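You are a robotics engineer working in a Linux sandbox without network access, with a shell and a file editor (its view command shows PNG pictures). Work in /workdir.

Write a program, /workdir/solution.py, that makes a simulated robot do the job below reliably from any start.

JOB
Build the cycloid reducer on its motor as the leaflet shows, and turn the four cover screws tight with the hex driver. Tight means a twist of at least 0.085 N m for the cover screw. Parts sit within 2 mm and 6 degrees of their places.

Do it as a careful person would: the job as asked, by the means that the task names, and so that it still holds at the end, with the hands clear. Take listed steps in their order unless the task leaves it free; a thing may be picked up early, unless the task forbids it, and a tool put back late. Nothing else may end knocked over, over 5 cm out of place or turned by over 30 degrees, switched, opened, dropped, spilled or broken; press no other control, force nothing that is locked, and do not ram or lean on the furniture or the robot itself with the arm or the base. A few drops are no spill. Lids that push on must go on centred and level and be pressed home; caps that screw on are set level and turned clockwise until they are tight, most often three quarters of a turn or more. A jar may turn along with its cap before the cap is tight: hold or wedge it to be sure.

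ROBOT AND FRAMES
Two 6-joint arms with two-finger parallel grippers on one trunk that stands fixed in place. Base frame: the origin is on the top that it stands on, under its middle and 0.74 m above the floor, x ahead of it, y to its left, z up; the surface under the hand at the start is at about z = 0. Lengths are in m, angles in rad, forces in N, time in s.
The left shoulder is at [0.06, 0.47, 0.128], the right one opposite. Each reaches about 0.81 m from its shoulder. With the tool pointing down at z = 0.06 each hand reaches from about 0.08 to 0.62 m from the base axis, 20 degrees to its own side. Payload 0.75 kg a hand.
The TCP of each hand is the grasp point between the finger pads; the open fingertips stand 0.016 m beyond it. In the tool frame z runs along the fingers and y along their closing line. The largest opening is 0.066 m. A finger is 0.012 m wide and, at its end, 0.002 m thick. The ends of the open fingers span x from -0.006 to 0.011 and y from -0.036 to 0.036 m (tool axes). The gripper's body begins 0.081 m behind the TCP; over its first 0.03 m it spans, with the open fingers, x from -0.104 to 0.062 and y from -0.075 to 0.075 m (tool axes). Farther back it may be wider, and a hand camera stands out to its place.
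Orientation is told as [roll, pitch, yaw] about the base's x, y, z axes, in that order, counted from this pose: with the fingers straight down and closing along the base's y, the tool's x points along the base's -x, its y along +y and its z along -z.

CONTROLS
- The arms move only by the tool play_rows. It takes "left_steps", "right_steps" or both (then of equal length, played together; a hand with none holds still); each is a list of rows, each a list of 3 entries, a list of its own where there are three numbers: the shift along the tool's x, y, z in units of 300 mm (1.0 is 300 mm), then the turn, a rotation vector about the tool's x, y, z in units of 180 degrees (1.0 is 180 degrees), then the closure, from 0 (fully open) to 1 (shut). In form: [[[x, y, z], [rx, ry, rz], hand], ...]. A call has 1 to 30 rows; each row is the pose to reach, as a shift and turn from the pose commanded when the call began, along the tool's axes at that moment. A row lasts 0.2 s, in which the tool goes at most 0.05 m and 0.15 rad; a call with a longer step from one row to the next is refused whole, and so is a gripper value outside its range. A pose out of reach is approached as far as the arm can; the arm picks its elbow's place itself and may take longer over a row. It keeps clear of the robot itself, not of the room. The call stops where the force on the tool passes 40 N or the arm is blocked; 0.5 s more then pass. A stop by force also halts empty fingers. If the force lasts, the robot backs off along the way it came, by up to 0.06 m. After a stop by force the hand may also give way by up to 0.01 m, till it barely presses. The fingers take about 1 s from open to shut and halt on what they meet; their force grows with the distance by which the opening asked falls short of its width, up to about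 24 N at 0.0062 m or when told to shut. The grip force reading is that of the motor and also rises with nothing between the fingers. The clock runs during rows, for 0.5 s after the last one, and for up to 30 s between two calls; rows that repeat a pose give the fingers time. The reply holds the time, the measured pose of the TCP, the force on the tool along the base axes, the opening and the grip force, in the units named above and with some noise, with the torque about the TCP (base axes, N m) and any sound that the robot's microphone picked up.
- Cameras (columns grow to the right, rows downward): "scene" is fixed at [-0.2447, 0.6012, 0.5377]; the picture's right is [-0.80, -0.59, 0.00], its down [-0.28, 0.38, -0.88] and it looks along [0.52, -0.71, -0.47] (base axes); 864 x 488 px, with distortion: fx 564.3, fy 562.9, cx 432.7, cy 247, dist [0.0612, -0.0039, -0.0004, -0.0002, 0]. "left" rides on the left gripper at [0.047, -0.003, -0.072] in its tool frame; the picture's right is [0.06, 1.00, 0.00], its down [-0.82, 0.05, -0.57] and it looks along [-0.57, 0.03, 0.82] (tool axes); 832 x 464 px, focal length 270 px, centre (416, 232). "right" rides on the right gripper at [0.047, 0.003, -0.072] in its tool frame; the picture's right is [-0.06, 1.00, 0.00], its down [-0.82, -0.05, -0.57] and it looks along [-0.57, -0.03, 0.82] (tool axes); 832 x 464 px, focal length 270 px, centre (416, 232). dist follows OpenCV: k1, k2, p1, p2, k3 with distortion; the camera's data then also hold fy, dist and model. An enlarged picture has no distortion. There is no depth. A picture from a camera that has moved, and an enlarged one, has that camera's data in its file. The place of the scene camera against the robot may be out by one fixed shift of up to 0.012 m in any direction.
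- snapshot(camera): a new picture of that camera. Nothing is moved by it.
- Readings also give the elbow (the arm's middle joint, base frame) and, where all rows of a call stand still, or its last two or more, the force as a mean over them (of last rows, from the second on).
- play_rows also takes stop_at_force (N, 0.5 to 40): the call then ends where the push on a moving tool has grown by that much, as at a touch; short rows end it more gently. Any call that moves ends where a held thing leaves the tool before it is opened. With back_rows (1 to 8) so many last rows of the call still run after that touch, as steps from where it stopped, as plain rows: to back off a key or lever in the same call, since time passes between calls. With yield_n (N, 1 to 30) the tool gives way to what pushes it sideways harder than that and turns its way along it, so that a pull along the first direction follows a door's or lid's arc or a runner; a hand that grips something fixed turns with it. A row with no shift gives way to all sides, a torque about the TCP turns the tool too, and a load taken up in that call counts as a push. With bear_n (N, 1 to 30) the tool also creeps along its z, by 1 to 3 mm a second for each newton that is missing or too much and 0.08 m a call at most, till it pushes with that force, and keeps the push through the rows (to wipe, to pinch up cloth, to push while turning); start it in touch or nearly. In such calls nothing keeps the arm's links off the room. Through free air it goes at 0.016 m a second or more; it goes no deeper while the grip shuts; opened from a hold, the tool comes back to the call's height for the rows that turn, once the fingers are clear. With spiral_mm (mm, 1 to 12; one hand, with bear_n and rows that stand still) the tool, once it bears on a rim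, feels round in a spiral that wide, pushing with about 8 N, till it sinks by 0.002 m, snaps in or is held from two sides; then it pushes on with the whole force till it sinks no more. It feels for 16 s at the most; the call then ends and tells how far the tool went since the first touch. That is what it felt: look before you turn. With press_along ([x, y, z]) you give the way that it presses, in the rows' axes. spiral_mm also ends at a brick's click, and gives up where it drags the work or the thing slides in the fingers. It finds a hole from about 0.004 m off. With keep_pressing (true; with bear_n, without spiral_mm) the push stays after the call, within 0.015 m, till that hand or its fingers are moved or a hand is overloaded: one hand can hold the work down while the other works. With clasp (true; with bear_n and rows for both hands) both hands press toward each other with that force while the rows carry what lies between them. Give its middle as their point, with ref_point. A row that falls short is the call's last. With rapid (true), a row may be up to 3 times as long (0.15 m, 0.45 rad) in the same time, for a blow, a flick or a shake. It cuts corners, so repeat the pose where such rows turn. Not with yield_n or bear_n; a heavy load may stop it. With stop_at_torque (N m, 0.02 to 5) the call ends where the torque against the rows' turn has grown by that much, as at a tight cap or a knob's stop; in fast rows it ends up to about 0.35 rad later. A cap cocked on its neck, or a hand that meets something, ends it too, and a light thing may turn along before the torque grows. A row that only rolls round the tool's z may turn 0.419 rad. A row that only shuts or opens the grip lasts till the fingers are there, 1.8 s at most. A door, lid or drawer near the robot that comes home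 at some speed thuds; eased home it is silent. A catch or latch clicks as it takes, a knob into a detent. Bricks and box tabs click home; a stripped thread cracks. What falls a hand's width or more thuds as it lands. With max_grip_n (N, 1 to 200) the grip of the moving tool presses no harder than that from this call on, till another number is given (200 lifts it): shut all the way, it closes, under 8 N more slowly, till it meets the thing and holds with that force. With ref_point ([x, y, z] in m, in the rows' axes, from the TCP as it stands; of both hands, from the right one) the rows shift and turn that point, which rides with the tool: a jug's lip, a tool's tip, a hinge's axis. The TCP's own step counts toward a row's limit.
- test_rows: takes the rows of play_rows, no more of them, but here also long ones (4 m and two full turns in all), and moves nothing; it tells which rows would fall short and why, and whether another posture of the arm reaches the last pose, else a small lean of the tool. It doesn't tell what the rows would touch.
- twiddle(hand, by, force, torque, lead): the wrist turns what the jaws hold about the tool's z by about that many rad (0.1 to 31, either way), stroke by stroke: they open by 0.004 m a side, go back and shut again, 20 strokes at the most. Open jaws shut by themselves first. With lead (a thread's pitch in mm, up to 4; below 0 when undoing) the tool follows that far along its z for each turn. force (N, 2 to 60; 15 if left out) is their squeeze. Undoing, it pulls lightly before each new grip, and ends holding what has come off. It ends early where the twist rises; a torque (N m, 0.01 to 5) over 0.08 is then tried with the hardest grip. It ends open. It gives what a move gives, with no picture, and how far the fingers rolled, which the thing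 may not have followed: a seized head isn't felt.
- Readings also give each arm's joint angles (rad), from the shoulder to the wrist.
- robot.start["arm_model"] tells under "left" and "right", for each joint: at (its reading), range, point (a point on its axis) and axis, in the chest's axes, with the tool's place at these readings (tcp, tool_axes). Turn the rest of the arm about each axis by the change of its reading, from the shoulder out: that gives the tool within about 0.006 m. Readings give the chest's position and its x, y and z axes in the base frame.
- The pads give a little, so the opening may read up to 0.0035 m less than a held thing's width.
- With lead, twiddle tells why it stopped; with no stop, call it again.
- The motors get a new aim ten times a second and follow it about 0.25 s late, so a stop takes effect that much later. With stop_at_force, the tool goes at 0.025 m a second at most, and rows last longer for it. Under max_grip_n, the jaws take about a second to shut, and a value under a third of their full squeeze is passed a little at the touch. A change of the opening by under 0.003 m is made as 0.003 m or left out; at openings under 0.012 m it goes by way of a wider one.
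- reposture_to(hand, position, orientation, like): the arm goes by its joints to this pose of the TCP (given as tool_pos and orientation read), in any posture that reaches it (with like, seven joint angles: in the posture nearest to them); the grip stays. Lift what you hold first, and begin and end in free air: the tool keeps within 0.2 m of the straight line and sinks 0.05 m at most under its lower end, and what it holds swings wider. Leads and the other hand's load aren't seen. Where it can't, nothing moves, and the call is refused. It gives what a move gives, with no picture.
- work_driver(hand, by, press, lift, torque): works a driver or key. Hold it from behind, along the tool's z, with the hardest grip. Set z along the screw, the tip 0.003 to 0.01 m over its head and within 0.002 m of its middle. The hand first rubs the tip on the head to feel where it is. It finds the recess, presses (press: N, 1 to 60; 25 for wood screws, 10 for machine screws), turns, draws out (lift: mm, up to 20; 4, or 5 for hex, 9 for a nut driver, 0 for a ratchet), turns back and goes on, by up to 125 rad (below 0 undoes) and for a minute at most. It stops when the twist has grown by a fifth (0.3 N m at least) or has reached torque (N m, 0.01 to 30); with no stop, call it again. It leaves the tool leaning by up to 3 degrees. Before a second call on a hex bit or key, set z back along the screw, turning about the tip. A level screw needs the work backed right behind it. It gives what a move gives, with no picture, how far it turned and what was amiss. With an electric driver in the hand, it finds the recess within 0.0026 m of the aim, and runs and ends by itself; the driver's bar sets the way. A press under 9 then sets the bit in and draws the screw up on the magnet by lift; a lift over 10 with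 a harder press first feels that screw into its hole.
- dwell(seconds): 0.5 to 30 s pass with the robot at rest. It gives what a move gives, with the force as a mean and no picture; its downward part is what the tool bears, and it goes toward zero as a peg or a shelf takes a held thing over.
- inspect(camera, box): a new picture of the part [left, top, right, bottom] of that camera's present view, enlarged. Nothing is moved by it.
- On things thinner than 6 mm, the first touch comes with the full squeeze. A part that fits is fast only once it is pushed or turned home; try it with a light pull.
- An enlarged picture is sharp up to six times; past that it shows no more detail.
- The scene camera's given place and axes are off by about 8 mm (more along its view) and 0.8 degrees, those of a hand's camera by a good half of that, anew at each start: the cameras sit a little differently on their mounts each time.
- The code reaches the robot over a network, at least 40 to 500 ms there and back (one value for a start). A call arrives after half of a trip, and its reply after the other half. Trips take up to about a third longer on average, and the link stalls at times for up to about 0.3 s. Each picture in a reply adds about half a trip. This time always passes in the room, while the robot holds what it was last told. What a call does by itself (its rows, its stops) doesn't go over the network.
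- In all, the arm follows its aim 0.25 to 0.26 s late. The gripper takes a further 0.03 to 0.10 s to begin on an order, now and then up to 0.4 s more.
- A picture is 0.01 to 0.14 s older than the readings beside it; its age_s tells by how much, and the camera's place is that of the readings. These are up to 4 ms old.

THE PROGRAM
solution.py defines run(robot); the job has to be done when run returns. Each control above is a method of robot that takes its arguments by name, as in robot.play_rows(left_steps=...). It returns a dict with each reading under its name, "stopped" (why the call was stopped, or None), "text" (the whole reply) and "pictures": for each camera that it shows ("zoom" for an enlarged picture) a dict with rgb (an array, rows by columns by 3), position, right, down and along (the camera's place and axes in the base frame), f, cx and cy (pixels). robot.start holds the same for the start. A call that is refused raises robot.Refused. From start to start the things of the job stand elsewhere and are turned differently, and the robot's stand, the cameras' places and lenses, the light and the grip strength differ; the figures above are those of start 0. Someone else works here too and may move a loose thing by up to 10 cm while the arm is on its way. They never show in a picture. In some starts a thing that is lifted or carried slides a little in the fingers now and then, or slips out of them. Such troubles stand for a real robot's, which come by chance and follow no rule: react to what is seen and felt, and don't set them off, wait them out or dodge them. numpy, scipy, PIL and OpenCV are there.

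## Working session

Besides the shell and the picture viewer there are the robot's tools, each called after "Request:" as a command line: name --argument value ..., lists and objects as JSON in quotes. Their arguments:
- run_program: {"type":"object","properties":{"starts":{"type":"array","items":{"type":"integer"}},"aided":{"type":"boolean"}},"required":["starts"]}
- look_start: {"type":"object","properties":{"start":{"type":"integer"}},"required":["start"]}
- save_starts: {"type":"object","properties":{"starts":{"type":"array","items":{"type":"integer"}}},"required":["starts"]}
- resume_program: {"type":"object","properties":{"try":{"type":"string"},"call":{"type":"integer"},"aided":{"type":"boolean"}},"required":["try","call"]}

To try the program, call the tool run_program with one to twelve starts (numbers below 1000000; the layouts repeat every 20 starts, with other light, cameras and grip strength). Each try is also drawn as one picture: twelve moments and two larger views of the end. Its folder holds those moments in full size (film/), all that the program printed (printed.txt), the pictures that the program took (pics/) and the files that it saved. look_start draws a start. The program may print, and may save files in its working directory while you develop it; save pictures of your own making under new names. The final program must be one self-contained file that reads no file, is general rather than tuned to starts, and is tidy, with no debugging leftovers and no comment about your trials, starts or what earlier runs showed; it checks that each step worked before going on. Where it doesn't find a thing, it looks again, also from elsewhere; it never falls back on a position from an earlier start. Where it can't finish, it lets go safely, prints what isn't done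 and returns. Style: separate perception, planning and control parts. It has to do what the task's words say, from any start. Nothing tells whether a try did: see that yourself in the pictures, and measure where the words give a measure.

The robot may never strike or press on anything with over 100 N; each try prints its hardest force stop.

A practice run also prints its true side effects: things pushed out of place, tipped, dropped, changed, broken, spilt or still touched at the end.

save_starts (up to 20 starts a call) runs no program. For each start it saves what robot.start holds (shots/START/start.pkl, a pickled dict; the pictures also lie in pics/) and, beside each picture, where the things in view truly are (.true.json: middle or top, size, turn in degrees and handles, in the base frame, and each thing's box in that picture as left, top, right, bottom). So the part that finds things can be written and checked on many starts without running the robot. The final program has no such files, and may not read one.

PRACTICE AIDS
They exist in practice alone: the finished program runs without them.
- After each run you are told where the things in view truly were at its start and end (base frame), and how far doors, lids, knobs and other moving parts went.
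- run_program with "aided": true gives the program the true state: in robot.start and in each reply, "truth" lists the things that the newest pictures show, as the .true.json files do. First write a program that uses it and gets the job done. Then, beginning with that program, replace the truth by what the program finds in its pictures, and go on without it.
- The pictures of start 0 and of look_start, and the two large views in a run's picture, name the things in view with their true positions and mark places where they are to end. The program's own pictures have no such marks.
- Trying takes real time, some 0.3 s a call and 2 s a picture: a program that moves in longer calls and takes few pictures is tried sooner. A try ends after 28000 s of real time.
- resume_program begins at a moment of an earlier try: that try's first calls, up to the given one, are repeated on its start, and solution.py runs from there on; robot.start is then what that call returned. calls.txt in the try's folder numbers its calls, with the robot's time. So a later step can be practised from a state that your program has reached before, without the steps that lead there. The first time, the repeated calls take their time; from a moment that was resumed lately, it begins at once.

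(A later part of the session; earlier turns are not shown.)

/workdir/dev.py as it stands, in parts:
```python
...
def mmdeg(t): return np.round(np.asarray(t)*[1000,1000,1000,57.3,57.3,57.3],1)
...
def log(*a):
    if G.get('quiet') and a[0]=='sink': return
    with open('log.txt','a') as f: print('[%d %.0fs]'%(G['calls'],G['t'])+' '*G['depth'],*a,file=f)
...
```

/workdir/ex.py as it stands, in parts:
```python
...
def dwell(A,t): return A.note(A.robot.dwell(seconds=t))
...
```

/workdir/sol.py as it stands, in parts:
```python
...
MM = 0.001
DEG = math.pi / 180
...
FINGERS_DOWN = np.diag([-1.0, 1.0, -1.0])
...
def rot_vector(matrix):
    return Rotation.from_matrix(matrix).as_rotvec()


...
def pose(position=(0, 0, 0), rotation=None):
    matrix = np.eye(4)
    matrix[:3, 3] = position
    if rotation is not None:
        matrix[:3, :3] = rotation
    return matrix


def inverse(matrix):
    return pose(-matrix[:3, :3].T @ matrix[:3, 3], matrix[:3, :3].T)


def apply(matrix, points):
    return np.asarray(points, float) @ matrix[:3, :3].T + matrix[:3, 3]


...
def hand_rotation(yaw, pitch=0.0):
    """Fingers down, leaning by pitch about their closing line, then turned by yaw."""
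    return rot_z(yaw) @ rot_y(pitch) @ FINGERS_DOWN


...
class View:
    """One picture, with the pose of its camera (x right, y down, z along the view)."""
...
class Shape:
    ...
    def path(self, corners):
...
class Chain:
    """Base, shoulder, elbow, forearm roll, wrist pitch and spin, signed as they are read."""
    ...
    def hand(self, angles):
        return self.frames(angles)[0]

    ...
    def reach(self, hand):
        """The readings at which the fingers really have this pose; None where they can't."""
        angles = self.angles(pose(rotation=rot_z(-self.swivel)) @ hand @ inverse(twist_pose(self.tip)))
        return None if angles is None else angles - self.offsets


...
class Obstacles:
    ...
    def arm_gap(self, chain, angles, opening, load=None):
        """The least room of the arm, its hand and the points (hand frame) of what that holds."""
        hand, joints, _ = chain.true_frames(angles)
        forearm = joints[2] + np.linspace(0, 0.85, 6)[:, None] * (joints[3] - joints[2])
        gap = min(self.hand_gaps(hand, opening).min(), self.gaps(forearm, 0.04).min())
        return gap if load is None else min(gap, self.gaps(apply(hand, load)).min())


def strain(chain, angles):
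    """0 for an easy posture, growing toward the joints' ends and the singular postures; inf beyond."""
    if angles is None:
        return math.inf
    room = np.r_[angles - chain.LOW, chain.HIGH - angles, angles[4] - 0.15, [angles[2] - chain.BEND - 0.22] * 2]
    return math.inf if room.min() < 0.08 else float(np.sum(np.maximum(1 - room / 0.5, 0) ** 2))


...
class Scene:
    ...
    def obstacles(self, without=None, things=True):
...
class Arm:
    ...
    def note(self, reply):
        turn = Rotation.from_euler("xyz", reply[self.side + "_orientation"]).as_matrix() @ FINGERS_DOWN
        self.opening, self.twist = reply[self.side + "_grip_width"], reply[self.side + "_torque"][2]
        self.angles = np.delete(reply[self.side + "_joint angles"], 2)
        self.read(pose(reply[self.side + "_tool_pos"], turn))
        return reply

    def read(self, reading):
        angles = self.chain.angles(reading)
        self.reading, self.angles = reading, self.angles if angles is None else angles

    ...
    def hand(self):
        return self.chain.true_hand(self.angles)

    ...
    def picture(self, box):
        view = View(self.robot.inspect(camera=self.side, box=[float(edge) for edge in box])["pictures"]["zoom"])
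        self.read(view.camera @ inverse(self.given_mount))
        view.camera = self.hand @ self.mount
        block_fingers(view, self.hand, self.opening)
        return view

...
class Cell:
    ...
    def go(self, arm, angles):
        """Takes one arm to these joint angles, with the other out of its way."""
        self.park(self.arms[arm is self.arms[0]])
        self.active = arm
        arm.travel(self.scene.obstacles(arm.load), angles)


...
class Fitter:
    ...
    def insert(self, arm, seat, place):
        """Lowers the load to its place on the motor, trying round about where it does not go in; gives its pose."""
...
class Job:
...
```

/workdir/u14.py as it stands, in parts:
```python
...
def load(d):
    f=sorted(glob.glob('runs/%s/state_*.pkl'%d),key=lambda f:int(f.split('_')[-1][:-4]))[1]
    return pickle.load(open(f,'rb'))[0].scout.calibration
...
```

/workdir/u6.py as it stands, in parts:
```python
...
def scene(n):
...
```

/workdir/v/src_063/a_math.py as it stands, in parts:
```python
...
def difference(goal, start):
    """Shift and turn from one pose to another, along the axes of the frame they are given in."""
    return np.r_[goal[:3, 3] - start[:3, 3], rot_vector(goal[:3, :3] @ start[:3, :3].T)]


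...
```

View /workdir/runs/065_start126/a.png

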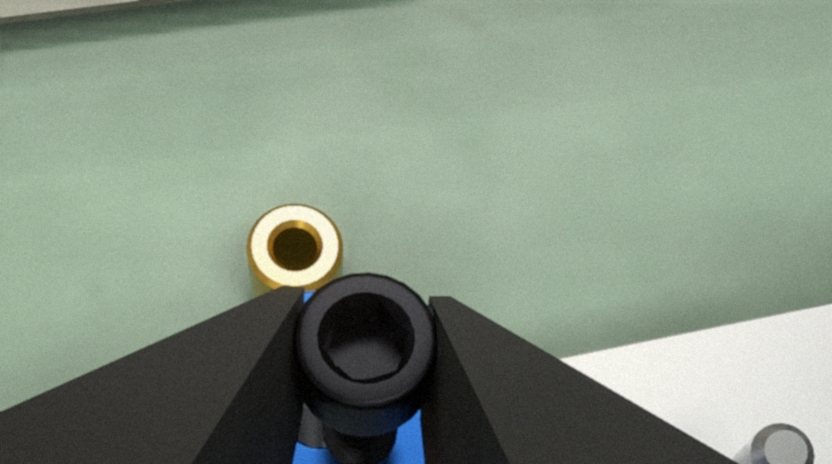

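```bash
cd /workdir && ls runs/064_start126/*.pkl runs/065_start126 runs/065_start126/pics | head -30; sed -n 345,353p runs/064_start126/calls.txt | cut -c1-250; cat runs/065_start126/pics/*.json | head -c 900; cat src/d_chain.py src/d_chain2.py
```

```text
runs/064_start126/state_0.pkl
runs/064_start126/state_111.pkl
runs/064_start126/state_164.pkl
runs/064_start126/state_236.pkl
runs/064_start126/state_271.pkl
runs/064_start126/state_539.pkl
runs/064_start126/state_602.pkl
runs/064_start126/state_663.pkl
runs/064_start126/state_74.pkl

runs/065_start126:
a.png
calls.txt
film
film.png
pics
printed.txt
solution.py

runs/065_start126/pics:
391_zoom.json
391_zoom.png
345 487.8 s play_rows
346 488.8 s play_rows
347 489.8 s play_rows
348 490.8 s play_rows
349 492.2 s play_rows
350 492.2 s inspect
351 492.6 s inspect
352 492.9 s inspect
353 494.4 s play_rows
{"position": [0.3362, 0.0292, 0.1986], "right": [-0.2306, -0.9729, 0.02], "down": [-0.9412, 0.2177, -0.2583], "along": [0.2469, -0.0784, -0.9659], "f": 1389.7, "cx": 395.4, "cy": 525.9, "age_s": 0.037}# ======================================================================================
# Planning: the arm's chain of joints
# ======================================================================================


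class Chain:
    """Base, shoulder, elbow, forearm roll, wrist pitch and spin, signed as they are read."""

    UPPER, FORE, HAND, BEND = 0.30585, 0.30, 0.1997, 0.196
    LOW = np.array([-3.054, -1.815, 0.035, -3.054, -1.833, -3.054])
    HIGH = np.array([3.054, 1.222, 3.107, 3.054, 2.199, 3.054])
    GIVE = np.array([0, 10.9, 10.5, 40.6, 14.9, 0]) * 1e-3
    FRICTION = np.array([2.4, 3.3, 6.7, 3.1, 3.4, 2.7]) * 1e-3
    LOAD_FRICTION = np.array([0, 0.56, 0.07, 0.2, 0.2, 0])

    def __init__(self, side):
        self.outward = 1 if side == "left" else -1
        self.shoulder = np.array([0.06, 0.47 * self.outward, 0.128])
        self.signs = np.array([-self.outward, 1, 1, -self.outward, 1, -self.outward])
        self.swivel, self.offsets, self.tip = 0.0, np.zeros(6), np.zeros(6)

    def frames(self, angles):
        """The hand's pose, and a point on each joint's axis with the direction of that axis."""
        q = np.asarray(angles) * self.signs
        base = rot_z(q[0])
        fore = base @ rot_y(q[1] + q[2])
        rolled = fore @ rot_z(q[3])
        hand = rolled @ rot_y(q[4]) @ rot_z(q[5])
        elbow = self.shoulder + self.UPPER * (base @ rot_y(q[1] + self.BEND))[:, 2]
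        wrist = elbow + self.FORE * fore[:, 2]
        points = np.array([self.shoulder, self.shoulder, elbow, wrist, wrist, wrist])
        axes = np.array([UP, base[:, 1], base[:, 1], fore[:, 2], rolled[:, 1], hand[:, 2]]) * self.signs[:, None]
        return pose(wrist + self.HAND * hand[:, 2], hand), points, axes

    def hand(self, angles):
        return self.frames(angles)[0]

    def command(self, angles, senses=0.0, press=0.0, point=(0, 0, 0)):
        """The pose to command so that the soft joints come to these angles, moving in these senses (-1 to 1),
        while this point of the hand presses straight down with a force (N)."""
        hand, points, axes = self.frames(angles)
        levers = hand[:3, 3] - points + 1.89 * (points[3] - points) - press / 2.3 * (apply(hand, point) - points)
        levers[:2] += 1.82 * (points[2] - points[:2])
        sag = self.GIVE * np.cross(axes, levers)[:, 2]
        return self.hand(angles + sag + senses * (self.FRICTION + self.LOAD_FRICTION * np.abs(sag)))

    def angles(self, hand):
        """The joint angles for a pose of the hand, elbow up; None beyond the arm's length."""
        wrist = hand[:3, 3] - self.HAND * hand[:3, 2] - self.shoulder
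        bend = (wrist @ wrist - self.UPPER ** 2 - self.FORE ** 2) / (2 * self.UPPER * self.FORE)
        if abs(bend) >= 1:
            return None
        bend, base = math.acos(bend), heading(wrist)
        lean = math.atan2(math.hypot(*wrist[:2]), wrist[2])
        lean -= math.atan2(self.FORE * math.sin(bend), self.UPPER + self.FORE * math.cos(bend))
        rest = (rot_z(base) @ rot_y(lean + bend)).T @ hand[:3, :3]
        return self.signs * [base, lean - self.BEND, bend + self.BEND, math.atan2(rest[1, 2], rest[0, 2]),
                             math.acos(min(1.0, rest[2, 2])), math.atan2(rest[2, 1], -rest[2, 0])]

    def true_frames(self, angles):
        """The frames as they really are at these readings: the arm is off by a swivel about the trunk,
        by an offset in each joint and by a twist at the fingertips."""
        hand, points, axes = self.frames(angles + self.offsets)
        swivel = rot_z(self.swivel)
        return pose(rotation=swivel) @ hand @ twist_pose(self.tip), points @ swivel.T, axes @ swivel.T

    def true_hand(self, angles):
        return self.true_frames(angles)[0]

    def reach(self, hand):
        """The readings at which the fingers really have this pose; None where they can't."""
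        angles = self.angles(pose(rotation=rot_z(-self.swivel)) @ hand @ inverse(twist_pose(self.tip)))
        return None if angles is None else angles - self.offsets


class Calibration:
    """Finds both arms' errors, and the motor's place, from the views that they had of it."""

    ARM_SPREAD = np.r_[np.array([1.5, 1.0, 1.0, 1.0, 3.0, 3.0, 3.0]) * DEG, [0.7 * MM] * 3, [0.25 * DEG] * 3]
    VIEW_SPREAD = np.r_[[0.25 * MM] * 3, [0.1 * DEG] * 3]

    def __init__(self, chains):
        self.chains, self.sightings, self.motor = chains, [], None

    def count(self, chain):
        return sum(sighting[0] is chain for sighting in self.sightings)

    def add(self, chain, angles, fit):
        """Takes in a fit of the motor that was made with the arm at these angles."""
        if self.motor is None:
            self.motor = pose([*fit.pose[:2, 3], PLATE_HEIGHT], rot_z(heading(fit.pose[:3, 0])))
        spread = np.linalg.inv(fit.information + np.eye(6)) + np.diag(self.VIEW_SPREAD ** 2)
        self.sightings.append((chain, angles, inverse(chain.true_hand(angles)) @ fit.pose, np.linalg.inv(spread)))
        for width in (1e4, 100, 30, 12):
            self.refine(width)

    def refine(self, width):
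        """One step of least squares, in which views that miss by much more than width count for little."""
        stiffness = np.r_[np.tile(self.ARM_SPREAD ** -2.0, 2), 1, 1, 1]
        values = np.concatenate([np.r_[c.swivel, c.offsets, c.tip] for c in self.chains] + [np.zeros(3)])
        matrix, pull = np.diag(stiffness), stiffness * values
        turn = self.motor[:3, :3]
        for chain, angles, in_hand, information in self.sightings:
            hand, points, axes = chain.true_frames(angles)
            seen = hand @ in_hand
            miss = pose_twist(inverse(self.motor) @ seen)
            points, axes = np.vstack([0 * UP, points, [hand[:3, 3]] * 3]), np.vstack([UP, axes, hand[:3, :3].T])
            turns = np.hstack([np.cross(axes, seen[:3, 3] - points) @ turn, axes @ turn])
            shifts = np.hstack([hand[:3, :3].T @ turn, np.zeros((3, 3))])
            rows, first = np.zeros((29, 6)), 13 * self.chains.index(chain)
            rows[first:first + 13] = np.vstack([turns[:7], shifts, turns[7:]])
            rows[26:] = -np.eye(6)[[0, 1, 5]]
            weighted = rows @ information / (1 + miss @ information @ miss / width)
            matrix += weighted @ rows.T
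            pull += weighted @ miss
        values -= np.linalg.solve(matrix, pull)
        for chain, errors in zip(self.chains, values[:26].reshape(2, 13)):
            chain.swivel, chain.offsets, chain.tip = errors[0], errors[1:7], errors[7:]
        self.motor = self.motor @ pose([*values[26:28], 0], rot_z(values[28]))
```

```bash
cd /workdir && python3 - <<'E'
from dev import *
import json
np.set_printoptions(precision=3)
job,_=pickle.load(open('runs/064_start126/state_271.pkl','rb'));A=job.cell.arms[0]
j=json.load(open('runs/065_start126/pics/391_zoom.json'));C=pose(j['position'],np.array([j['right'],j['down'],j['along']]).T)
A.read(C@inverse(A.given_mount));H=A.hand
for k in ('058','061'):
    _,a,_,P,truth=pickle.load(open('runs/064_start126/fits/%s_held_screw.pkl'%k,'rb'));held=inverse(a[2])@P
    print((H@held)[:3,3]*1000,(H@held)[:3,2],held[:3,3]*1000, a[2][:3,3]*1000,H[:3,3]*1000)
    n,b,_,h,_=pickle.load(open('runs/064_start126/fits/%03d_assembly.pkl'%(int(k)+1),'rb'));print(h[:3,3]*1000,h[:3,2],apply(h,[-.052,.052,.023])*1000,apply(h,[-.052,.052,.0327])*1000)
    n,b,_,h,_=pickle.load(open('runs/064_start126/fits/%03d_hole.pkl'%(int(k)+2),'rb'));print(h[:3,3]*1000,b[1]*1000)
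E
```

```text
[369.752  15.988  92.135] [-0.001 -0.006  1.   ] [-8.788 -0.215 26.284] [355.371  20.167 140.875] [356.238  19.624 116.057]
[320.071 -32.559  60.56 ] [ 0.005 -0.009  1.   ] [372.494  18.914  83.783] [372.539  18.828  93.482]
[371.784  18.376  93.488] [372.539  18.828  93.482]
[369.697  15.909  92.073] [ 0.003 -0.003  1.   ] [-8.856 -0.125 26.301] [355.113  19.938 140.237] [356.238  19.624 116.057]
[320.279 -32.733  60.255] [ 0.002 -0.01   1.   ] [372.66   18.69   83.682] [372.677  18.593  93.382]
[371.918  18.076  93.385] [372.677  18.593  93.382]
```

```bash
cd /workdir && cat > solution.py <<'E'
import sys; sys.path.insert(0,'/workdir')
from dev import *
def run(robot):
    np.set_printoptions(precision=3)
    job,_=pickle.load(open('/workdir/runs/064_start126/state_271.pkl','rb'));A=job.cell.arms[0];A.robot=robot
    print(robot.start['text'][:330])
    A.note(robot.start);print(A.reading[:3,3]*1000,A.hand[:3,3]*1000,A.angles);R=A.reading;q=np.delete(robot.start['left_joint angles'],2);print(q,mmdeg(difference(A.chain.hand(q),R)))
    A.picture([340,130,500,220]);print(A.reading[:3,3]*1000,A.hand[:3,3]*1000,mmdeg(difference(A.reading,R)))
E
sed -n 1,75p src/a_math.py
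```

```text
import collections
import contextlib
import functools
import math

import cv2
import numpy as np
from scipy.ndimage import gaussian_filter, gaussian_filter1d
from scipy.spatial.transform import Rotation
from scipy.stats import theilslopes

# ======================================================================================
# Geometry.  A pose is a 4 x 4 matrix; lengths are in m and angles in rad.
# ======================================================================================

MM = 0.001
DEG = math.pi / 180
UP = np.array([0.0, 0.0, 1.0])
FINGERS_DOWN = np.diag([-1.0, 1.0, -1.0])
PAD = np.array([3.0, 0, 14.0]) * MM
HANDLE_PAD = np.array([2.0, 0, 4.0]) * MM
YAWS = np.arange(24) * 15 * DEG


def rot(vector):
    return cv2.Rodrigues(np.asarray(vector, float))[0]


def rot_vector(matrix):
    return Rotation.from_matrix(matrix).as_rotvec()


def rot_y(angle):
    c, s = math.cos(angle), math.sin(angle)
    return np.array([[c, 0, s], [0, 1, 0], [-s, 0, c]])


def rot_z(angle):
    c, s = math.cos(angle), math.sin(angle)
    return np.array([[c, -s, 0], [s, c, 0], [0, 0, 1]])


def pose(position=(0, 0, 0), rotation=None):
    matrix = np.eye(4)
    matrix[:3, 3] = position
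    if rotation is not None:
        matrix[:3, :3] = rotation
    return matrix


def inverse(matrix):
    return pose(-matrix[:3, :3].T @ matrix[:3, 3], matrix[:3, :3].T)


def apply(matrix, points):
    return np.asarray(points, float) @ matrix[:3, :3].T + matrix[:3, 3]


def shifted(matrix, shift):
    return pose(matrix[:3, 3] + shift, matrix[:3, :3])


def turned(matrix, centre, turn):
    """The pose turned about a point by a rotation vector."""
    return pose(centre - rot(turn) @ centre, rot(turn)) @ matrix


def twist_pose(twist):
    return pose(twist[:3], rot(twist[3:]))


def pose_twist(matrix):
    return np.r_[matrix[:3, 3], rot_vector(matrix[:3, :3])]
```

Request:
resume_program --try "064_start126" --call 348

```text
start 126: the program ran to its end; ended at 491 s after 1 calls; force stops 0; side effects: cy screw2 is still touched; picture: runs/066_start126/film.png
truly, at the start (base frame, m): ring roller middle [0.41, -0.139, 0.008], turned 43.0 degrees; ring roller middle [0.422, 0.015, 0.008], turned -27.0 degrees; ring roller middle [0.244, 0.181, 0.008], turned 141.0 degrees; ring roller middle [0.241, 0.374, 0.008], turned -71.0 degrees; ring roller middle [0.398, 0.234, 0.008], turned 22.0 degrees; ring roller middle [0.193, 0.074, 0.008], turned -14.0 degrees; ring roller middle [0.103, 0.302, 0.008], turned -104.0 degrees; eccentric cam middle [0.293, 0.143, 0.009], turned -105.0 degrees; cycloid disc middle [0.389, 0.133, 0.009], turned -152.0 degrees; output flange middle [0.128, -0.039, 0.025], turned -52.0 degrees; output bearing middle [0.403, -0.212, 0.006], turned 159.0 degrees; reducer cover middle [0.255, -0.459, 0.01], turned 54.0 degrees; cover screw middle [0.265, -0.182, 0.004], turned 108.0 degrees; cover screw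 middle [0.203, -0.046, 0.004], turned -63.0 degrees; cover screw middle [0.543, -0.266, 0.004], turned 76.0 degrees; cover screw middle [0.4, -0.314, 0.004], turned 26.0 degrees
truly, at the end (base frame, m): ring roller middle [0.41, -0.139, 0.008], turned 43.0 degrees; ring roller middle [0.422, 0.015, 0.008], turned -27.0 degrees; ring roller middle [0.244, 0.181, 0.008], turned 141.0 degrees; ring roller middle [0.398, 0.234, 0.008], turned 22.0 degrees; ring roller middle [0.193, 0.074, 0.008], turned -14.0 degrees; ring roller middle [0.103, 0.302, 0.008], turned -104.0 degrees; eccentric cam middle [0.293, 0.143, 0.009], turned -105.0 degrees; cycloid disc middle [0.389, 0.133, 0.009], turned -152.0 degrees; output flange middle [0.32, -0.03, 0.085], turned -30.0 degrees; output bearing middle [0.32, -0.03, 0.087], turned -172.0 degrees; reducer cover middle [0.32, -0.031, 0.096], turned 90.0 degrees; cover screw middle [0.265, -0.182, 0.004], turned 108.0 degrees; cover screw middle [0.369, 0.019, 0.104], turned 180.0 degrees; cover screw middle [0.543, -0.266, 0.004], turned 76.0 degrees; cover screw middle [0.372, -0.082, 0.094], turned -42.0 degrees; leaflet middle [0.566, -0.029, 0.133], turned -93.0 degrees
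time: 490.8
left_tool_pos: [0.3605, 0.0231, 0.1168]
left_orientation: [-0.042, 0.874, 2.84]
left_force: [-1.4, 2.6, 5.5]
left_torque: [0.1, 0.01, 0.23]
left_grip_width: 0.0089
left_gripper_force: 21.7
left_joint angles: [1.216, 0.393, 0.0, 1.653, -1.042, 0.822, -1.566]
left_elbow: [0.1189, 0.3111, 0.382]
right_tool_pos: [0.2994,
[360.5  23.1 116.8] [358.912  21.515 117.172] [ 1.216  0.393  1.653 -1.04   0.823 -1.567]
[ 1.216  0.393  1.653 -1.042  0.822 -1.566] [-0.1 -0.4  0.4 -0.1 -0.1 -0.1]
[357.838  21.199 115.702] [356.239  19.624 116.061] [-2.7 -1.9 -1.1 -0.1  0.1 -0.1]
```

```bash
cd /workdir && python3 - <<'E'
from dev import *
import glob
np.set_printoptions(precision=2)
for f in sorted(glob.glob('runs/064*/state_0.pkl')):
    job,_=pickle.load(open(f,'rb'))
    print(f[14:17],[ (A.given_mount[:3,3]*1000,rot_vector(A.given_mount[:3,:3])/DEG) for A in job.cell.arms])
E
grep -n "class View" -A32 src/b_vision.py
```

```text
121 [(array([ 48.34,  -1.86, -70.89]), array([-28.27, -26.47,  83.72])), (array([ 47.16,   2.21, -70.94]), array([-27.06, -28.51,  90.23]))]
123 [(array([ 48.13,  -1.36, -71.09]), array([-28.15, -26.39,  83.63])), (array([ 47.06,   2.31, -70.95]), array([-26.93, -28.53,  90.25]))]
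125 [(array([ 46.19,  -2.91, -70.81]), array([-28.2 , -26.43,  83.6 ])), (array([ 48.11,   2.41, -70.93]), array([-26.98, -28.44,  90.28]))]
126 [(array([ 48.72,  -3.99, -70.82]), array([-28.03, -26.45,  83.68])), (array([ 46.94,   3.76, -70.89]), array([-26.83, -28.5 ,  90.26]))]
128 [(array([ 46.16,  -3.47, -70.73]), array([-28.16, -26.46,  83.58])), (array([ 48.41,   3.06, -70.73]), array([-26.94, -28.56,  90.29]))]
129 [(array([ 47.67,  -4.09, -71.21]), array([-28.16, -26.38,  83.59])), (array([ 47.69,   3.66, -70.99]), array([-26.9 , -28.55,  90.18]))]
136 [(array([ 47.33,  -1.59, -70.7 ]), array([-28.15, -26.45,  83.69])), (array([ 47.36,   2.04, -70.62]), array([-26.95, -28.65,  90.21]))]
137 [(array([ 48.83,  -1.91, -70.89]), array([-28.08, -26.57,  83.61])), (array([ 46.32,   2.54, -70.43]), array([-26.95, -28.65,  90.24]))]
6:class View:
7-    """One picture, with the pose of its camera (x right, y down, z along the view)."""
8-
9-    def __init__(self, picture):
10-        self.rgb = picture["rgb"]
11-        self.height, self.width = self.rgb.shape[:2]
12-        self.f = float(picture["f"])
13-        self.middle = np.array([picture["cx"], picture["cy"]], float)
14-        left, _, right = np.linalg.svd(np.column_stack([picture[k] for k in ("right", "down", "along")]))
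15-        self.camera = pose(picture["position"], left @ right)
16-        self.blocked = np.zeros((self.height, self.width), np.uint8)
17-        self._blurred = {}
18-
19-    def pixels(self, in_camera):
20-        return self.middle + self.f * in_camera[..., :2] / np.maximum(in_camera[..., 2:], 1e-4)
21-
22-    def project(self, points):
23-        return self.pixels(apply(inverse(self.camera), points))
24-
25-    def ray(self, pixels):
26-        flat = (np.asarray(pixels, float) - self.middle) / self.f
27-        return np.concatenate([flat, np.ones_like(flat[..., :1])], -1) @ self.camera[:3, :3].T
28-
29-    def on_level(self, pixels, height):
30-        """Where the rays through pixels meet the level plane at this height."""
31-        ray, eye = self.ray(pixels), self.camera[:3, 3]
32-        return eye + ray * (height - eye[2]) / np.minimum(ray[..., 2:], -1e-3)
33-
34-    def shows(self, pixels, margin=3):
35-        x, y = np.atleast_2d(pixels).T
36-        inside = (x > margin) & (x < self.width - margin) & (y > margin) & (y < self.height - margin)
37-        inside[inside] = self.blocked[y[inside].astype(int), x[inside].astype(int)] == 0
38-        return inside
```

```bash
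cd /workdir && cat > u45.py <<'E'
from dev import *
import glob
np.set_printoptions(precision=2)
def rd(r,side): return pose(r[side+'_tool_pos'],Rotation.from_euler('xyz',r[side+'_orientation']).as_matrix()@FINGERS_DOWN)
for f in sorted(glob.glob('runs/008*/log.pkl'))[:3]:
    log_,_=pickle.load(open(f,'rb'));print(f)
    for side,r,i in log_:
        R=rd(r,side);C=View(i['pictures']['zoom']).camera;M=inverse(R)@C
        print('  ',side[0],R[:3,3]*1000,M[:3,3]*1000,rot_vector(M[:3,:3])/DEG,[k for k in i if 'tool' in k])
E
python3 u45.py | cut -c1-170 | head -44
```

```text
runs/008_start100/log.pkl
   l [163.4 217.  314.1] [ 45.86  -2.88 -71.58] [-28.06 -26.5   83.64] []
   l [218.4 221.2 315.5] [ 45.95  -2.51 -71.26] [-27.99 -26.55  83.59] []
   l [298.8 220.7 314.9] [ 46.02  -2.94 -70.97] [-28.05 -26.5   83.57] []
   l [368.5 220.  314.2] [ 46.28  -2.79 -70.57] [-28.   -26.59  83.62] []
   l [418.6 219.7 312.7] [ 46.44  -2.95 -70.65] [-28.05 -26.52  83.47] []
   r [ 160.7 -220.7  315.3] [ 47.65   2.67 -70.64] [-26.86 -28.66  90.21] []
   r [ 218.3 -221.   315.5] [ 48.01   2.8  -70.7 ] [-26.8  -28.59  90.17] []
   r [ 298.  -220.4  315.4] [ 48.31   2.67 -70.52] [-26.82 -28.6   90.22] []
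   r [ 368.2 -220.2  314.3] [ 48.39   2.37 -70.7 ] [-26.86 -28.55  90.22] []
   r [ 418.7 -219.3  313.5] [ 48.53   2.32 -70.9 ] [-26.82 -28.58  90.18] []
runs/008_start101/log.pkl
   l [163.1 218.2 316.1] [ 48.05  -3.63 -70.7 ] [-28.09 -26.3   83.79] []
   l [218.6 221.2 315.2] [ 47.58  -3.75 -70.89] [-28.09 -26.24  83.65] []
   l [298.  220.1 314.8] [ 48.33  -3.71 -70.93] [-28.13 -26.34  83.73] []
   l [368.1 219.7 313.5] [ 48.53  -3.36 -71.21] [-28.07 -26.39  83.69] []
   l [418.4 219.5 312.5] [ 48.63  -3.36 -71.38] [-28.07 -26.44  83.72] []
   r [ 160.7 -221.   315.3] [ 46.98   3.17 -71.22] [-26.86 -28.41  90.34] []
   r [ 217.9 -220.8  315.9] [ 46.9    3.6  -71.43] [-26.89 -28.4   90.34] []
   r [ 299.5 -220.8  315.2] [ 46.96   3.49 -70.92] [-26.86 -28.41  90.27] []
   r [ 368.3 -220.2  314.4] [ 47.21   3.42 -70.67] [-26.9  -28.52  90.37] []
   r [ 419.4 -220.5  313.4] [ 47.21   3.59 -70.81] [-26.79 -28.49  90.28] []
runs/008_start102/log.pkl
   l [163.4 216.9 314.5] [ 46.96  -1.61 -71.52] [-28.12 -26.56  83.61] []
   l [218.1 220.9 315.5] [ 46.76  -1.69 -71.23] [-28.04 -26.54  83.62] []
   l [299.  220.2 315.2] [ 46.68  -1.61 -71.01] [-28.02 -26.58  83.61] []
   l [368.2 220.6 314.3] [ 47.2   -1.62 -70.84] [-28.06 -26.56  83.56] []
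   l [417.7 219.5 313.4] [ 47.28  -1.65 -70.98] [-28.09 -26.63  83.56] []
   r [ 160.9 -220.5  316. ] [ 47.08   2.27 -70.8 ] [-26.82 -28.64  90.19] []
   r [ 218.1 -220.9  316.1] [ 47.15   1.95 -70.87] [-26.88 -28.69  90.24] []
   r [ 298. -221.  315.] [ 47.18   2.25 -70.97] [-26.84 -28.65  90.23] []
   r [ 367.9 -219.8  313.8] [ 47.37   2.06 -70.92] [-26.89 -28.51  90.18] []
   r [ 418.4 -220.2  313.1] [ 47.54   2.45 -70.89] [-26.86 -28.67  90.19] []
```

```bash
cd /workdir && cat > solution.py <<'E'
import sys; sys.path.insert(0,'/workdir')
from sol import *
import pickle
def run(robot):
    job=Job(robot);rng=np.random.default_rng(1);out=[]
    for A in job.cell.arms:
        out.append((A.side,A.reading,A.reading,A.lens.camera,robot.start[A.side+'_joint angles']))
        n=0
        while n<16:
            H=pose([rng.uniform(.2,.45),rng.uniform(-.05,.4)*A.chain.outward,rng.uniform(.25,.35)],hand_rotation(rng.uniform(-3.14,3.14),rng.uniform(-.8,.8)))
            q=A.chain.reach(H)
            if strain(A.chain,q)>1 or job.scene.obstacles().arm_gap(A.chain,q,.066)<.02: continue
            try: job.cell.go(A,q)
            except Trouble as e: print(e);continue
            n+=1;A.note(robot.dwell(seconds=3));R0=A.reading
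            C=View(robot.inspect(camera=A.side,box=[300,100,500,212])['pictures']['zoom']).camera
            r=A.note(robot.dwell(seconds=.5));out.append((A.side,R0,A.reading,C,r[A.side+'_joint angles']))
    pickle.dump(out,open('log.pkl','wb'))
E
```

```text
(no output)
```

Request:
run_program --starts '[126,129,123]'

```text
start 126: the program ran to its end; ended at 312 s after 141 calls; force stops 0; side effects: none; picture: runs/067_start126/film.png
truly, at the start (base frame, m): ring roller middle [0.41, -0.139, 0.008], turned 43.0 degrees; ring roller middle [0.422, 0.015, 0.008], turned -27.0 degrees; ring roller middle [0.244, 0.181, 0.008], turned 141.0 degrees; ring roller middle [0.241, 0.374, 0.008], turned -71.0 degrees; ring roller middle [0.398, 0.234, 0.008], turned 22.0 degrees; ring roller middle [0.193, 0.074, 0.008], turned -14.0 degrees; ring roller middle [0.103, 0.302, 0.008], turned -104.0 degrees; eccentric cam middle [0.293, 0.143, 0.009], turned -105.0 degrees; cycloid disc middle [0.389, 0.133, 0.009], turned -152.0 degrees; output flange middle [0.128, -0.039, 0.025], turned -52.0 degrees; output bearing middle [0.403, -0.212, 0.006], turned 159.0 degrees; reducer cover middle [0.255, -0.459, 0.01], turned 54.0 degrees; cover screw middle [0.265, -0.182, 0.004], turned 108.0 degrees; cover screw middle [0.203, -0.046, 0.004], turned -63.0 degrees; cover screw middle [0.543, -0.266, 0.004], turned 76.0 degrees; cover screw middle [0.4, -0.314, 0.004], turned 26.0 degrees
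truly, at the end (base frame, m): ring roller middle [0.41, -0.139, 0.008], turned 43.0 degrees; ring roller middle [0.422, 0.015, 0.008], turned -27.0 degrees; ring roller middle [0.244, 0.181, 0.008], turned 141.0 degrees; ring roller middle [0.241, 0.374, 0.008], turned -71.0 degrees; ring roller middle [0.398, 0.234, 0.008], turned 22.0 degrees; ring roller middle [0.193, 0.074, 0.008], turned -14.0 degrees; ring roller middle [0.103, 0.302, 0.008], turned -104.0 degrees; eccentric cam middle [0.293, 0.143, 0.009], turned -105.0 degrees; cycloid disc middle [0.389, 0.133, 0.009], turned -152.0 degrees; output flange middle [0.128, -0.039, 0.025], turned -52.0 degrees; output bearing middle [0.403, -0.212, 0.006], turned 159.0 degrees; reducer cover middle [0.255, -0.459, 0.01], turned 54.0 degrees; cover screw middle [0.265, -0.182, 0.004], turned 108.0 degrees; cover screw middle [0.203, -0.046, 0.004], turned -63.0 degrees; cover screw middle [0.4, -0.314, 0.004], turned 26.0 degrees; leaflet middle [0.566, -0.029, 0.133], turned -93.0 degrees

start 129: the program ran to its end; ended at 303 s after 141 calls; force stops 0; side effects: none; picture: runs/067_start129/film.png
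truly, at the start (base frame, m): ring roller middle [0.629, 0.223, 0.008], turned -172.0 degrees; ring roller middle [0.245, 0.246, 0.008], turned 153.0 degrees; ring roller middle [0.269, 0.293, 0.008], turned 34.0 degrees; ring roller middle [0.304, 0.147, 0.008], turned 169.0 degrees; ring roller middle [0.369, 0.141, 0.008], turned 142.0 degrees; ring roller middle [0.325, 0.108, 0.008], turned -157.0 degrees; ring roller middle [0.198, 0.162, 0.008], turned 55.0 degrees; eccentric cam middle [0.407, -0.169, 0.009], turned -113.0 degrees; cycloid disc middle [0.438, 0.245, 0.009], turned -23.0 degrees; output flange middle [0.313, 0.228, 0.025], turned -157.0 degrees; output bearing middle [0.206, -0.085, 0.006], turned 54.0 degrees; reducer cover middle [0.382, -0.379, 0.01], turned -171.0 degrees; cover screw middle [0.198, 0.084, 0.004], turned 159.0 degrees; cover screw middle [0.141, 0.014, 0.004], turned -81.0 degrees; cover screw middle [0.173, -0.38, 0.004], turned 179.0 degrees; cover screw middle [0.263, -0.028, 0.004], turned 141.0 degrees
truly, at the end (base frame, m): ring roller middle [0.629, 0.223, 0.008], turned -172.0 degrees; ring roller middle [0.245, 0.246, 0.008], turned 153.0 degrees; ring roller middle [0.269, 0.293, 0.008], turned 34.0 degrees; ring roller middle [0.304, 0.147, 0.008], turned 169.0 degrees; ring roller middle [0.369, 0.141, 0.008], turned 142.0 degrees; ring roller middle [0.325, 0.108, 0.008], turned -157.0 degrees; ring roller middle [0.198, 0.162, 0.008], turned 55.0 degrees; eccentric cam middle [0.407, -0.169, 0.009], turned -113.0 degrees; cycloid disc middle [0.438, 0.245, 0.009], turned -23.0 degrees; output flange middle [0.313, 0.228, 0.025], turned -157.0 degrees; output bearing middle [0.206, -0.085, 0.006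], turned 54.0 degrees; reducer cover middle [0.382, -0.379, 0.01], turned -171.0 degrees; cover screw middle [0.198, 0.084, 0.004], turned 159.0 degrees; cover screw middle [0.141, 0.014, 0.004], turned -81.0 degrees; cover screw middle [0.173, -0.38, 0.004], turned 179.0 degrees; cover screw middle [0.263, -0.028, 0.004], turned 141.0 degrees

start 123: the program ran to its end; ended at 350 s after 141 calls; force stops 0; side effects: none; picture: runs/067_start123/film.png
truly, at the start (base frame, m): ring roller middle [0.419, 0.41, 0.008], turned 80.0 degrees; ring roller middle [0.221, -0.023, 0.008], turned -75.0 degrees; ring roller middle [0.357, 0.212, 0.008], turned 108.0 degrees; ring roller middle [0.159, 0.255, 0.008], turned 46.0 degrees; ring roller middle [0.405, 0.343, 0.008], turned -162.0 degrees; ring roller middle [0.162, 0.217, 0.008], turned -76.0 degrees; ring roller middle [0.252, 0.263, 0.008], turned 131.0 degrees; eccentric cam middle [0.225, 0.208, 0.009], turned 23.0 degrees; cycloid disc middle [0.038, 0.145, 0.009], turned -111.0 degrees; output flange middle [0.484, 0.352, 0.025], turned 58.0 degrees; output bearing middle [0.346, -0.137, 0.006], turned -134.0 degrees; reducer cover middle [0.31, -0.337, 0.01], turned -169.0 degrees; cover screw middle [0.125, -0.284, 0.004], turned -138.0 degrees; cover screw middle [0.073, 0.055, 0.004], turned 160.0 degrees; cover screw middle [0.196, -0.119, 0.008], turned 100.0 degrees; cover screw middle [0.131, -0.201, 0.004], turned 19.0 degrees
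truly, at the end (base frame, m): ring roller middle [0.419, 0.41, 0.008], turned 80.0 degrees; ring roller middle [0.221, -0.023, 0.008], turned -75.0 degrees; ring roller middle [0.357, 0.212, 0.008], turned 108.0 degrees; ring roller middle [0.159, 0.255, 0.008], turned 46.0 degrees; ring roller middle [0.405, 0.343, 0.008], turned -162.0 degrees; ring roller middle [0.162, 0.217, 0.008], turned -76.0 degrees; ring roller middle [0.252, 0.263, 0.008], turned 131.0 degrees; eccentric cam middle [0.225, 0.208, 0.009], turned 23.0 degrees; cycloid disc middle [0.038, 0.145, 0.009], turned -111.0 degrees; output flange middle [0.484, 0.352, 0.025], turned 58.0 degrees; output bearing middle [0.346, -0.137, 0.006], turned -134.0 degrees; reducer cover middle [0.31, -0.337, 0.01], turned -169.0 degrees; cover screw middle [0.125, -0.284, 0.004], turned -138.0 degrees; cover screw middle [0.073, 0.055, 0.004], turned 160.0 degrees; cover screw middle [0.196, -0.119, 0.008], turned 100.0 degrees; cover screw middle [0.131, -0.201, 0.004], turned 19.0 degrees
```

```bash
cd /workdir && cat > u46.py <<'E'
from dev import *
import glob
np.set_printoptions(precision=2)
for f in sorted(glob.glob('runs/067*/log.pkl')):
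    out=pickle.load(open(f,'rb'))
    for side in ('left','right'):
        D=[o for o in out if o[0]==side];ch=Chain(side)
        X=np.vstack([np.hstack([o[1][:3,:3],np.eye(3)]) for o in D]);y=np.concatenate([o[3][:3,3]-(o[1][:3,3]+o[2][:3,3])/2 for o in D])
        p=np.linalg.lstsq(X,y,rcond=None)[0];res=(y-X@p).reshape(-1,3)*1000
        J=np.array([difference(ch.hand(np.delete(o[4],2)),o[2]) for o in D])
        rv=np.array([rot_vector(o[1][:3,:3].T@o[3][:3,:3])/DEG for o in D])
        print(f[13:16],side[0],'mount',p[:3]*1000,'bias',p[3:]*1000,'res',res.std(0),'start res',res[0],'rot sd',rv.std(0),rv.mean(0),'| joints',mmdeg(J.mean(0))[:3],mmdeg(J.std(0))[:3])
        if side=='left' and '126' in f:
            for o,r in zip(D,res): print('    ',o[1][:3,3]*1000,r)
E
python3 u46.py | cut -c1-220
```

```text
t12 l mount [ 47.5   -2.84 -71.48] bias [-0.45  1.18 -0.57] res [0.13 0.15 0.19] start res [-0.17  0.3   0.19] rot sd [0.06 0.05 0.06] [-28.07 -26.46  83.6 ] | joints [0.1 0.1 0. ] [0.2 0.2 0.4]
t12 r mount [ 46.74   0.86 -69.87] bias [-0.49 -2.73  1.1 ] res [1.53 6.6  1.39] start res [  0.31 -25.94   5.29] rot sd [0.14 0.08 0.05] [-26.87 -28.51  90.19] | joints [-0.  -1.7  0.1] [0.2 7.1 1.1]
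t12 l mount [ 47.54  -2.86 -71.72] bias [-0.96 -1.04 -0.81] res [0.22 0.16 0.14] start res [-0.23 -0.07 -0.1 ] rot sd [0.09 0.08 0.04] [-28.07 -26.46  83.7 ] | joints [-0.  -0.   0.1] [0.2 0.2 0.3]
     [322.3 144.2 248.9] [-0.23 -0.07 -0.1 ]
     [307.2 321.9 291.3] [ 0.23  0.03 -0.02]
     [312.4  10.3 290.5] [ 0.03 -0.12  0.23]
     [387.8  77.3 298.6] [-0.01  0.09 -0.25]
     [382.9 193.9 278.6] [-0.32 -0.11 -0.04]
     [359.9 334.2 309.2] [0.22 0.09 0.01]
     [327.6 180.3 325.4] [ 0.1   0.17 -0.11]
     [369.6 304.2 268.8] [-0.19 -0.29 -0.12]
     [267.4 -47.6 314. ] [-0.14  0.05  0.05]
     [270.5  48.8 313.2] [-0.09 -0.16  0.15]
     [239.4 165.8 340.2] [-0.44 -0.29  0.04]
     [205.9 252.7 341.6] [-0.11  0.13  0.24]
     [216.7 322.5 264.8] [-0.03  0.12  0.13]
     [285.  194.2 270.4] [ 0.17  0.11 -0.17]
     [263.5 -17.9 276.8] [ 0.31 -0.03 -0.16]
     [230.5 119.5 291.2] [0.09 0.34 0.05]
     [346.3 327.8 322.6] [ 0.4  -0.06  0.07]
t12 r mount [ 53.07  21.91 -88.58] bias [ 10.8   20.86 -19.46] res [14.03 61.17 17.34] start res [ 10.27 240.3  -68.19] rot sd [0.28 0.06 0.09] [-26.8  -28.53  90.27] | joints [ 0.7 16.3 -4.2] [ 3.4 65.5 16.5]
t12 l mount [ 47.49  -2.85 -71.54] bias [ 0.02 -1.29 -0.65] res [0.11 0.17 0.19] start res [-0.21  0.05  0.32] rot sd [0.05 0.05 0.03] [-28.08 -26.45  83.62] | joints [-0.1 -0.   0.1] [0.2 0.2 0.3]
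t12 r mount [ 46.61   0.98 -69.75] bias [-1.11 -1.5   1.07] res [1.74 6.6  1.22] start res [  3.35 -25.97   4.47] rot sd [0.16 0.12 0.04] [-26.85 -28.51  90.2 ] | joints [ 0.1 -1.7  0.3] [0.6 7.1 0.9]
```

```bash
cd /workdir && sed -i "s/D=\[o for o in out if o\[0\]==side\]/D=[o for o in out if o[0]==side][side=='right':]/; s/if side=='left' and '126' in f/if 0/" u46.py && python3 u46.py | cut -c1-220; python3 - <<'E'
import sys; sys.path.insert(0,'/workdir')
from dev import *
import glob
np.set_printoptions(precision=2)
def rd(r,side): return pose(r[side+'_tool_pos'],Rotation.from_euler('xyz',r[side+'_orientation']).as_matrix()@FINGERS_DOWN)
B=[]
for n in range(20):
    s=pickle.load(open('/workdir/shots/%d/start.pkl'%n,'rb'))
    B.append([ (View(s['pictures'][k]).camera[:3,3]-apply(rd(s,k),np.array([47.5,-2.85*o,-71.55])*MM))*1000 for k,o in (('left',1),('right',-1))])
B=np.array(B);print(B.mean(0),B.std(0),np.abs(B).max(0))
E
```

```text
t12 l mount [ 47.5   -2.84 -71.48] bias [-0.45  1.18 -0.57] res [0.13 0.15 0.19] start res [-0.17  0.3   0.19] rot sd [0.06 0.05 0.06] [-28.07 -26.46  83.6 ] | joints [0.1 0.1 0. ] [0.2 0.2 0.4]
t12 r mount [ 47.46   2.89 -71.75] bias [ 0.55 -0.51 -0.82] res [0.17 0.15 0.14] start res [-0.08  0.05  0.07] rot sd [0.05 0.06 0.05] [-26.9  -28.52  90.19] | joints [ 0.   0.1 -0.2] [0.2 0.2 0.2]
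t12 l mount [ 47.54  -2.86 -71.72] bias [-0.96 -1.04 -0.81] res [0.22 0.16 0.14] start res [-0.23 -0.07 -0.1 ] rot sd [0.09 0.08 0.04] [-28.07 -26.46  83.7 ] | joints [-0.  -0.   0.1] [0.2 0.2 0.3]
t12 r mount [ 47.5    2.77 -71.56] bias [ 0.26  0.82 -0.7 ] res [0.09 0.14 0.19] start res [ 0.05 -0.25 -0.16] rot sd [0.07 0.06 0.03] [-26.87 -28.53  90.29] | joints [-0.1 -0.  -0.1] [0.3 0.2 0.3]
t12 l mount [ 47.49  -2.85 -71.54] bias [ 0.02 -1.29 -0.65] res [0.11 0.17 0.19] start res [-0.21  0.05  0.32] rot sd [0.05 0.05 0.03] [-28.08 -26.45  83.62] | joints [-0.1 -0.   0.1] [0.2 0.2 0.3]
t12 r mount [ 47.55   2.92 -71.52] bias [-0.3   0.79 -0.69] res [0.12 0.11 0.14] start res [-0.14 -0.16  0.17] rot sd [0.04 0.04 0.04] [-26.89 -28.54  90.2 ] | joints [-0.1  0.   0.1] [0.2 0.3 0.3]
[[-0.22  0.02 -0.68]
 [ 0.11 -0.01 -0.64]] [[0.61 1.11 0.26]
 [0.44 0.6  0.22]] [[1.34 1.62 1.44]
 [0.92 1.04 1.08]]
```

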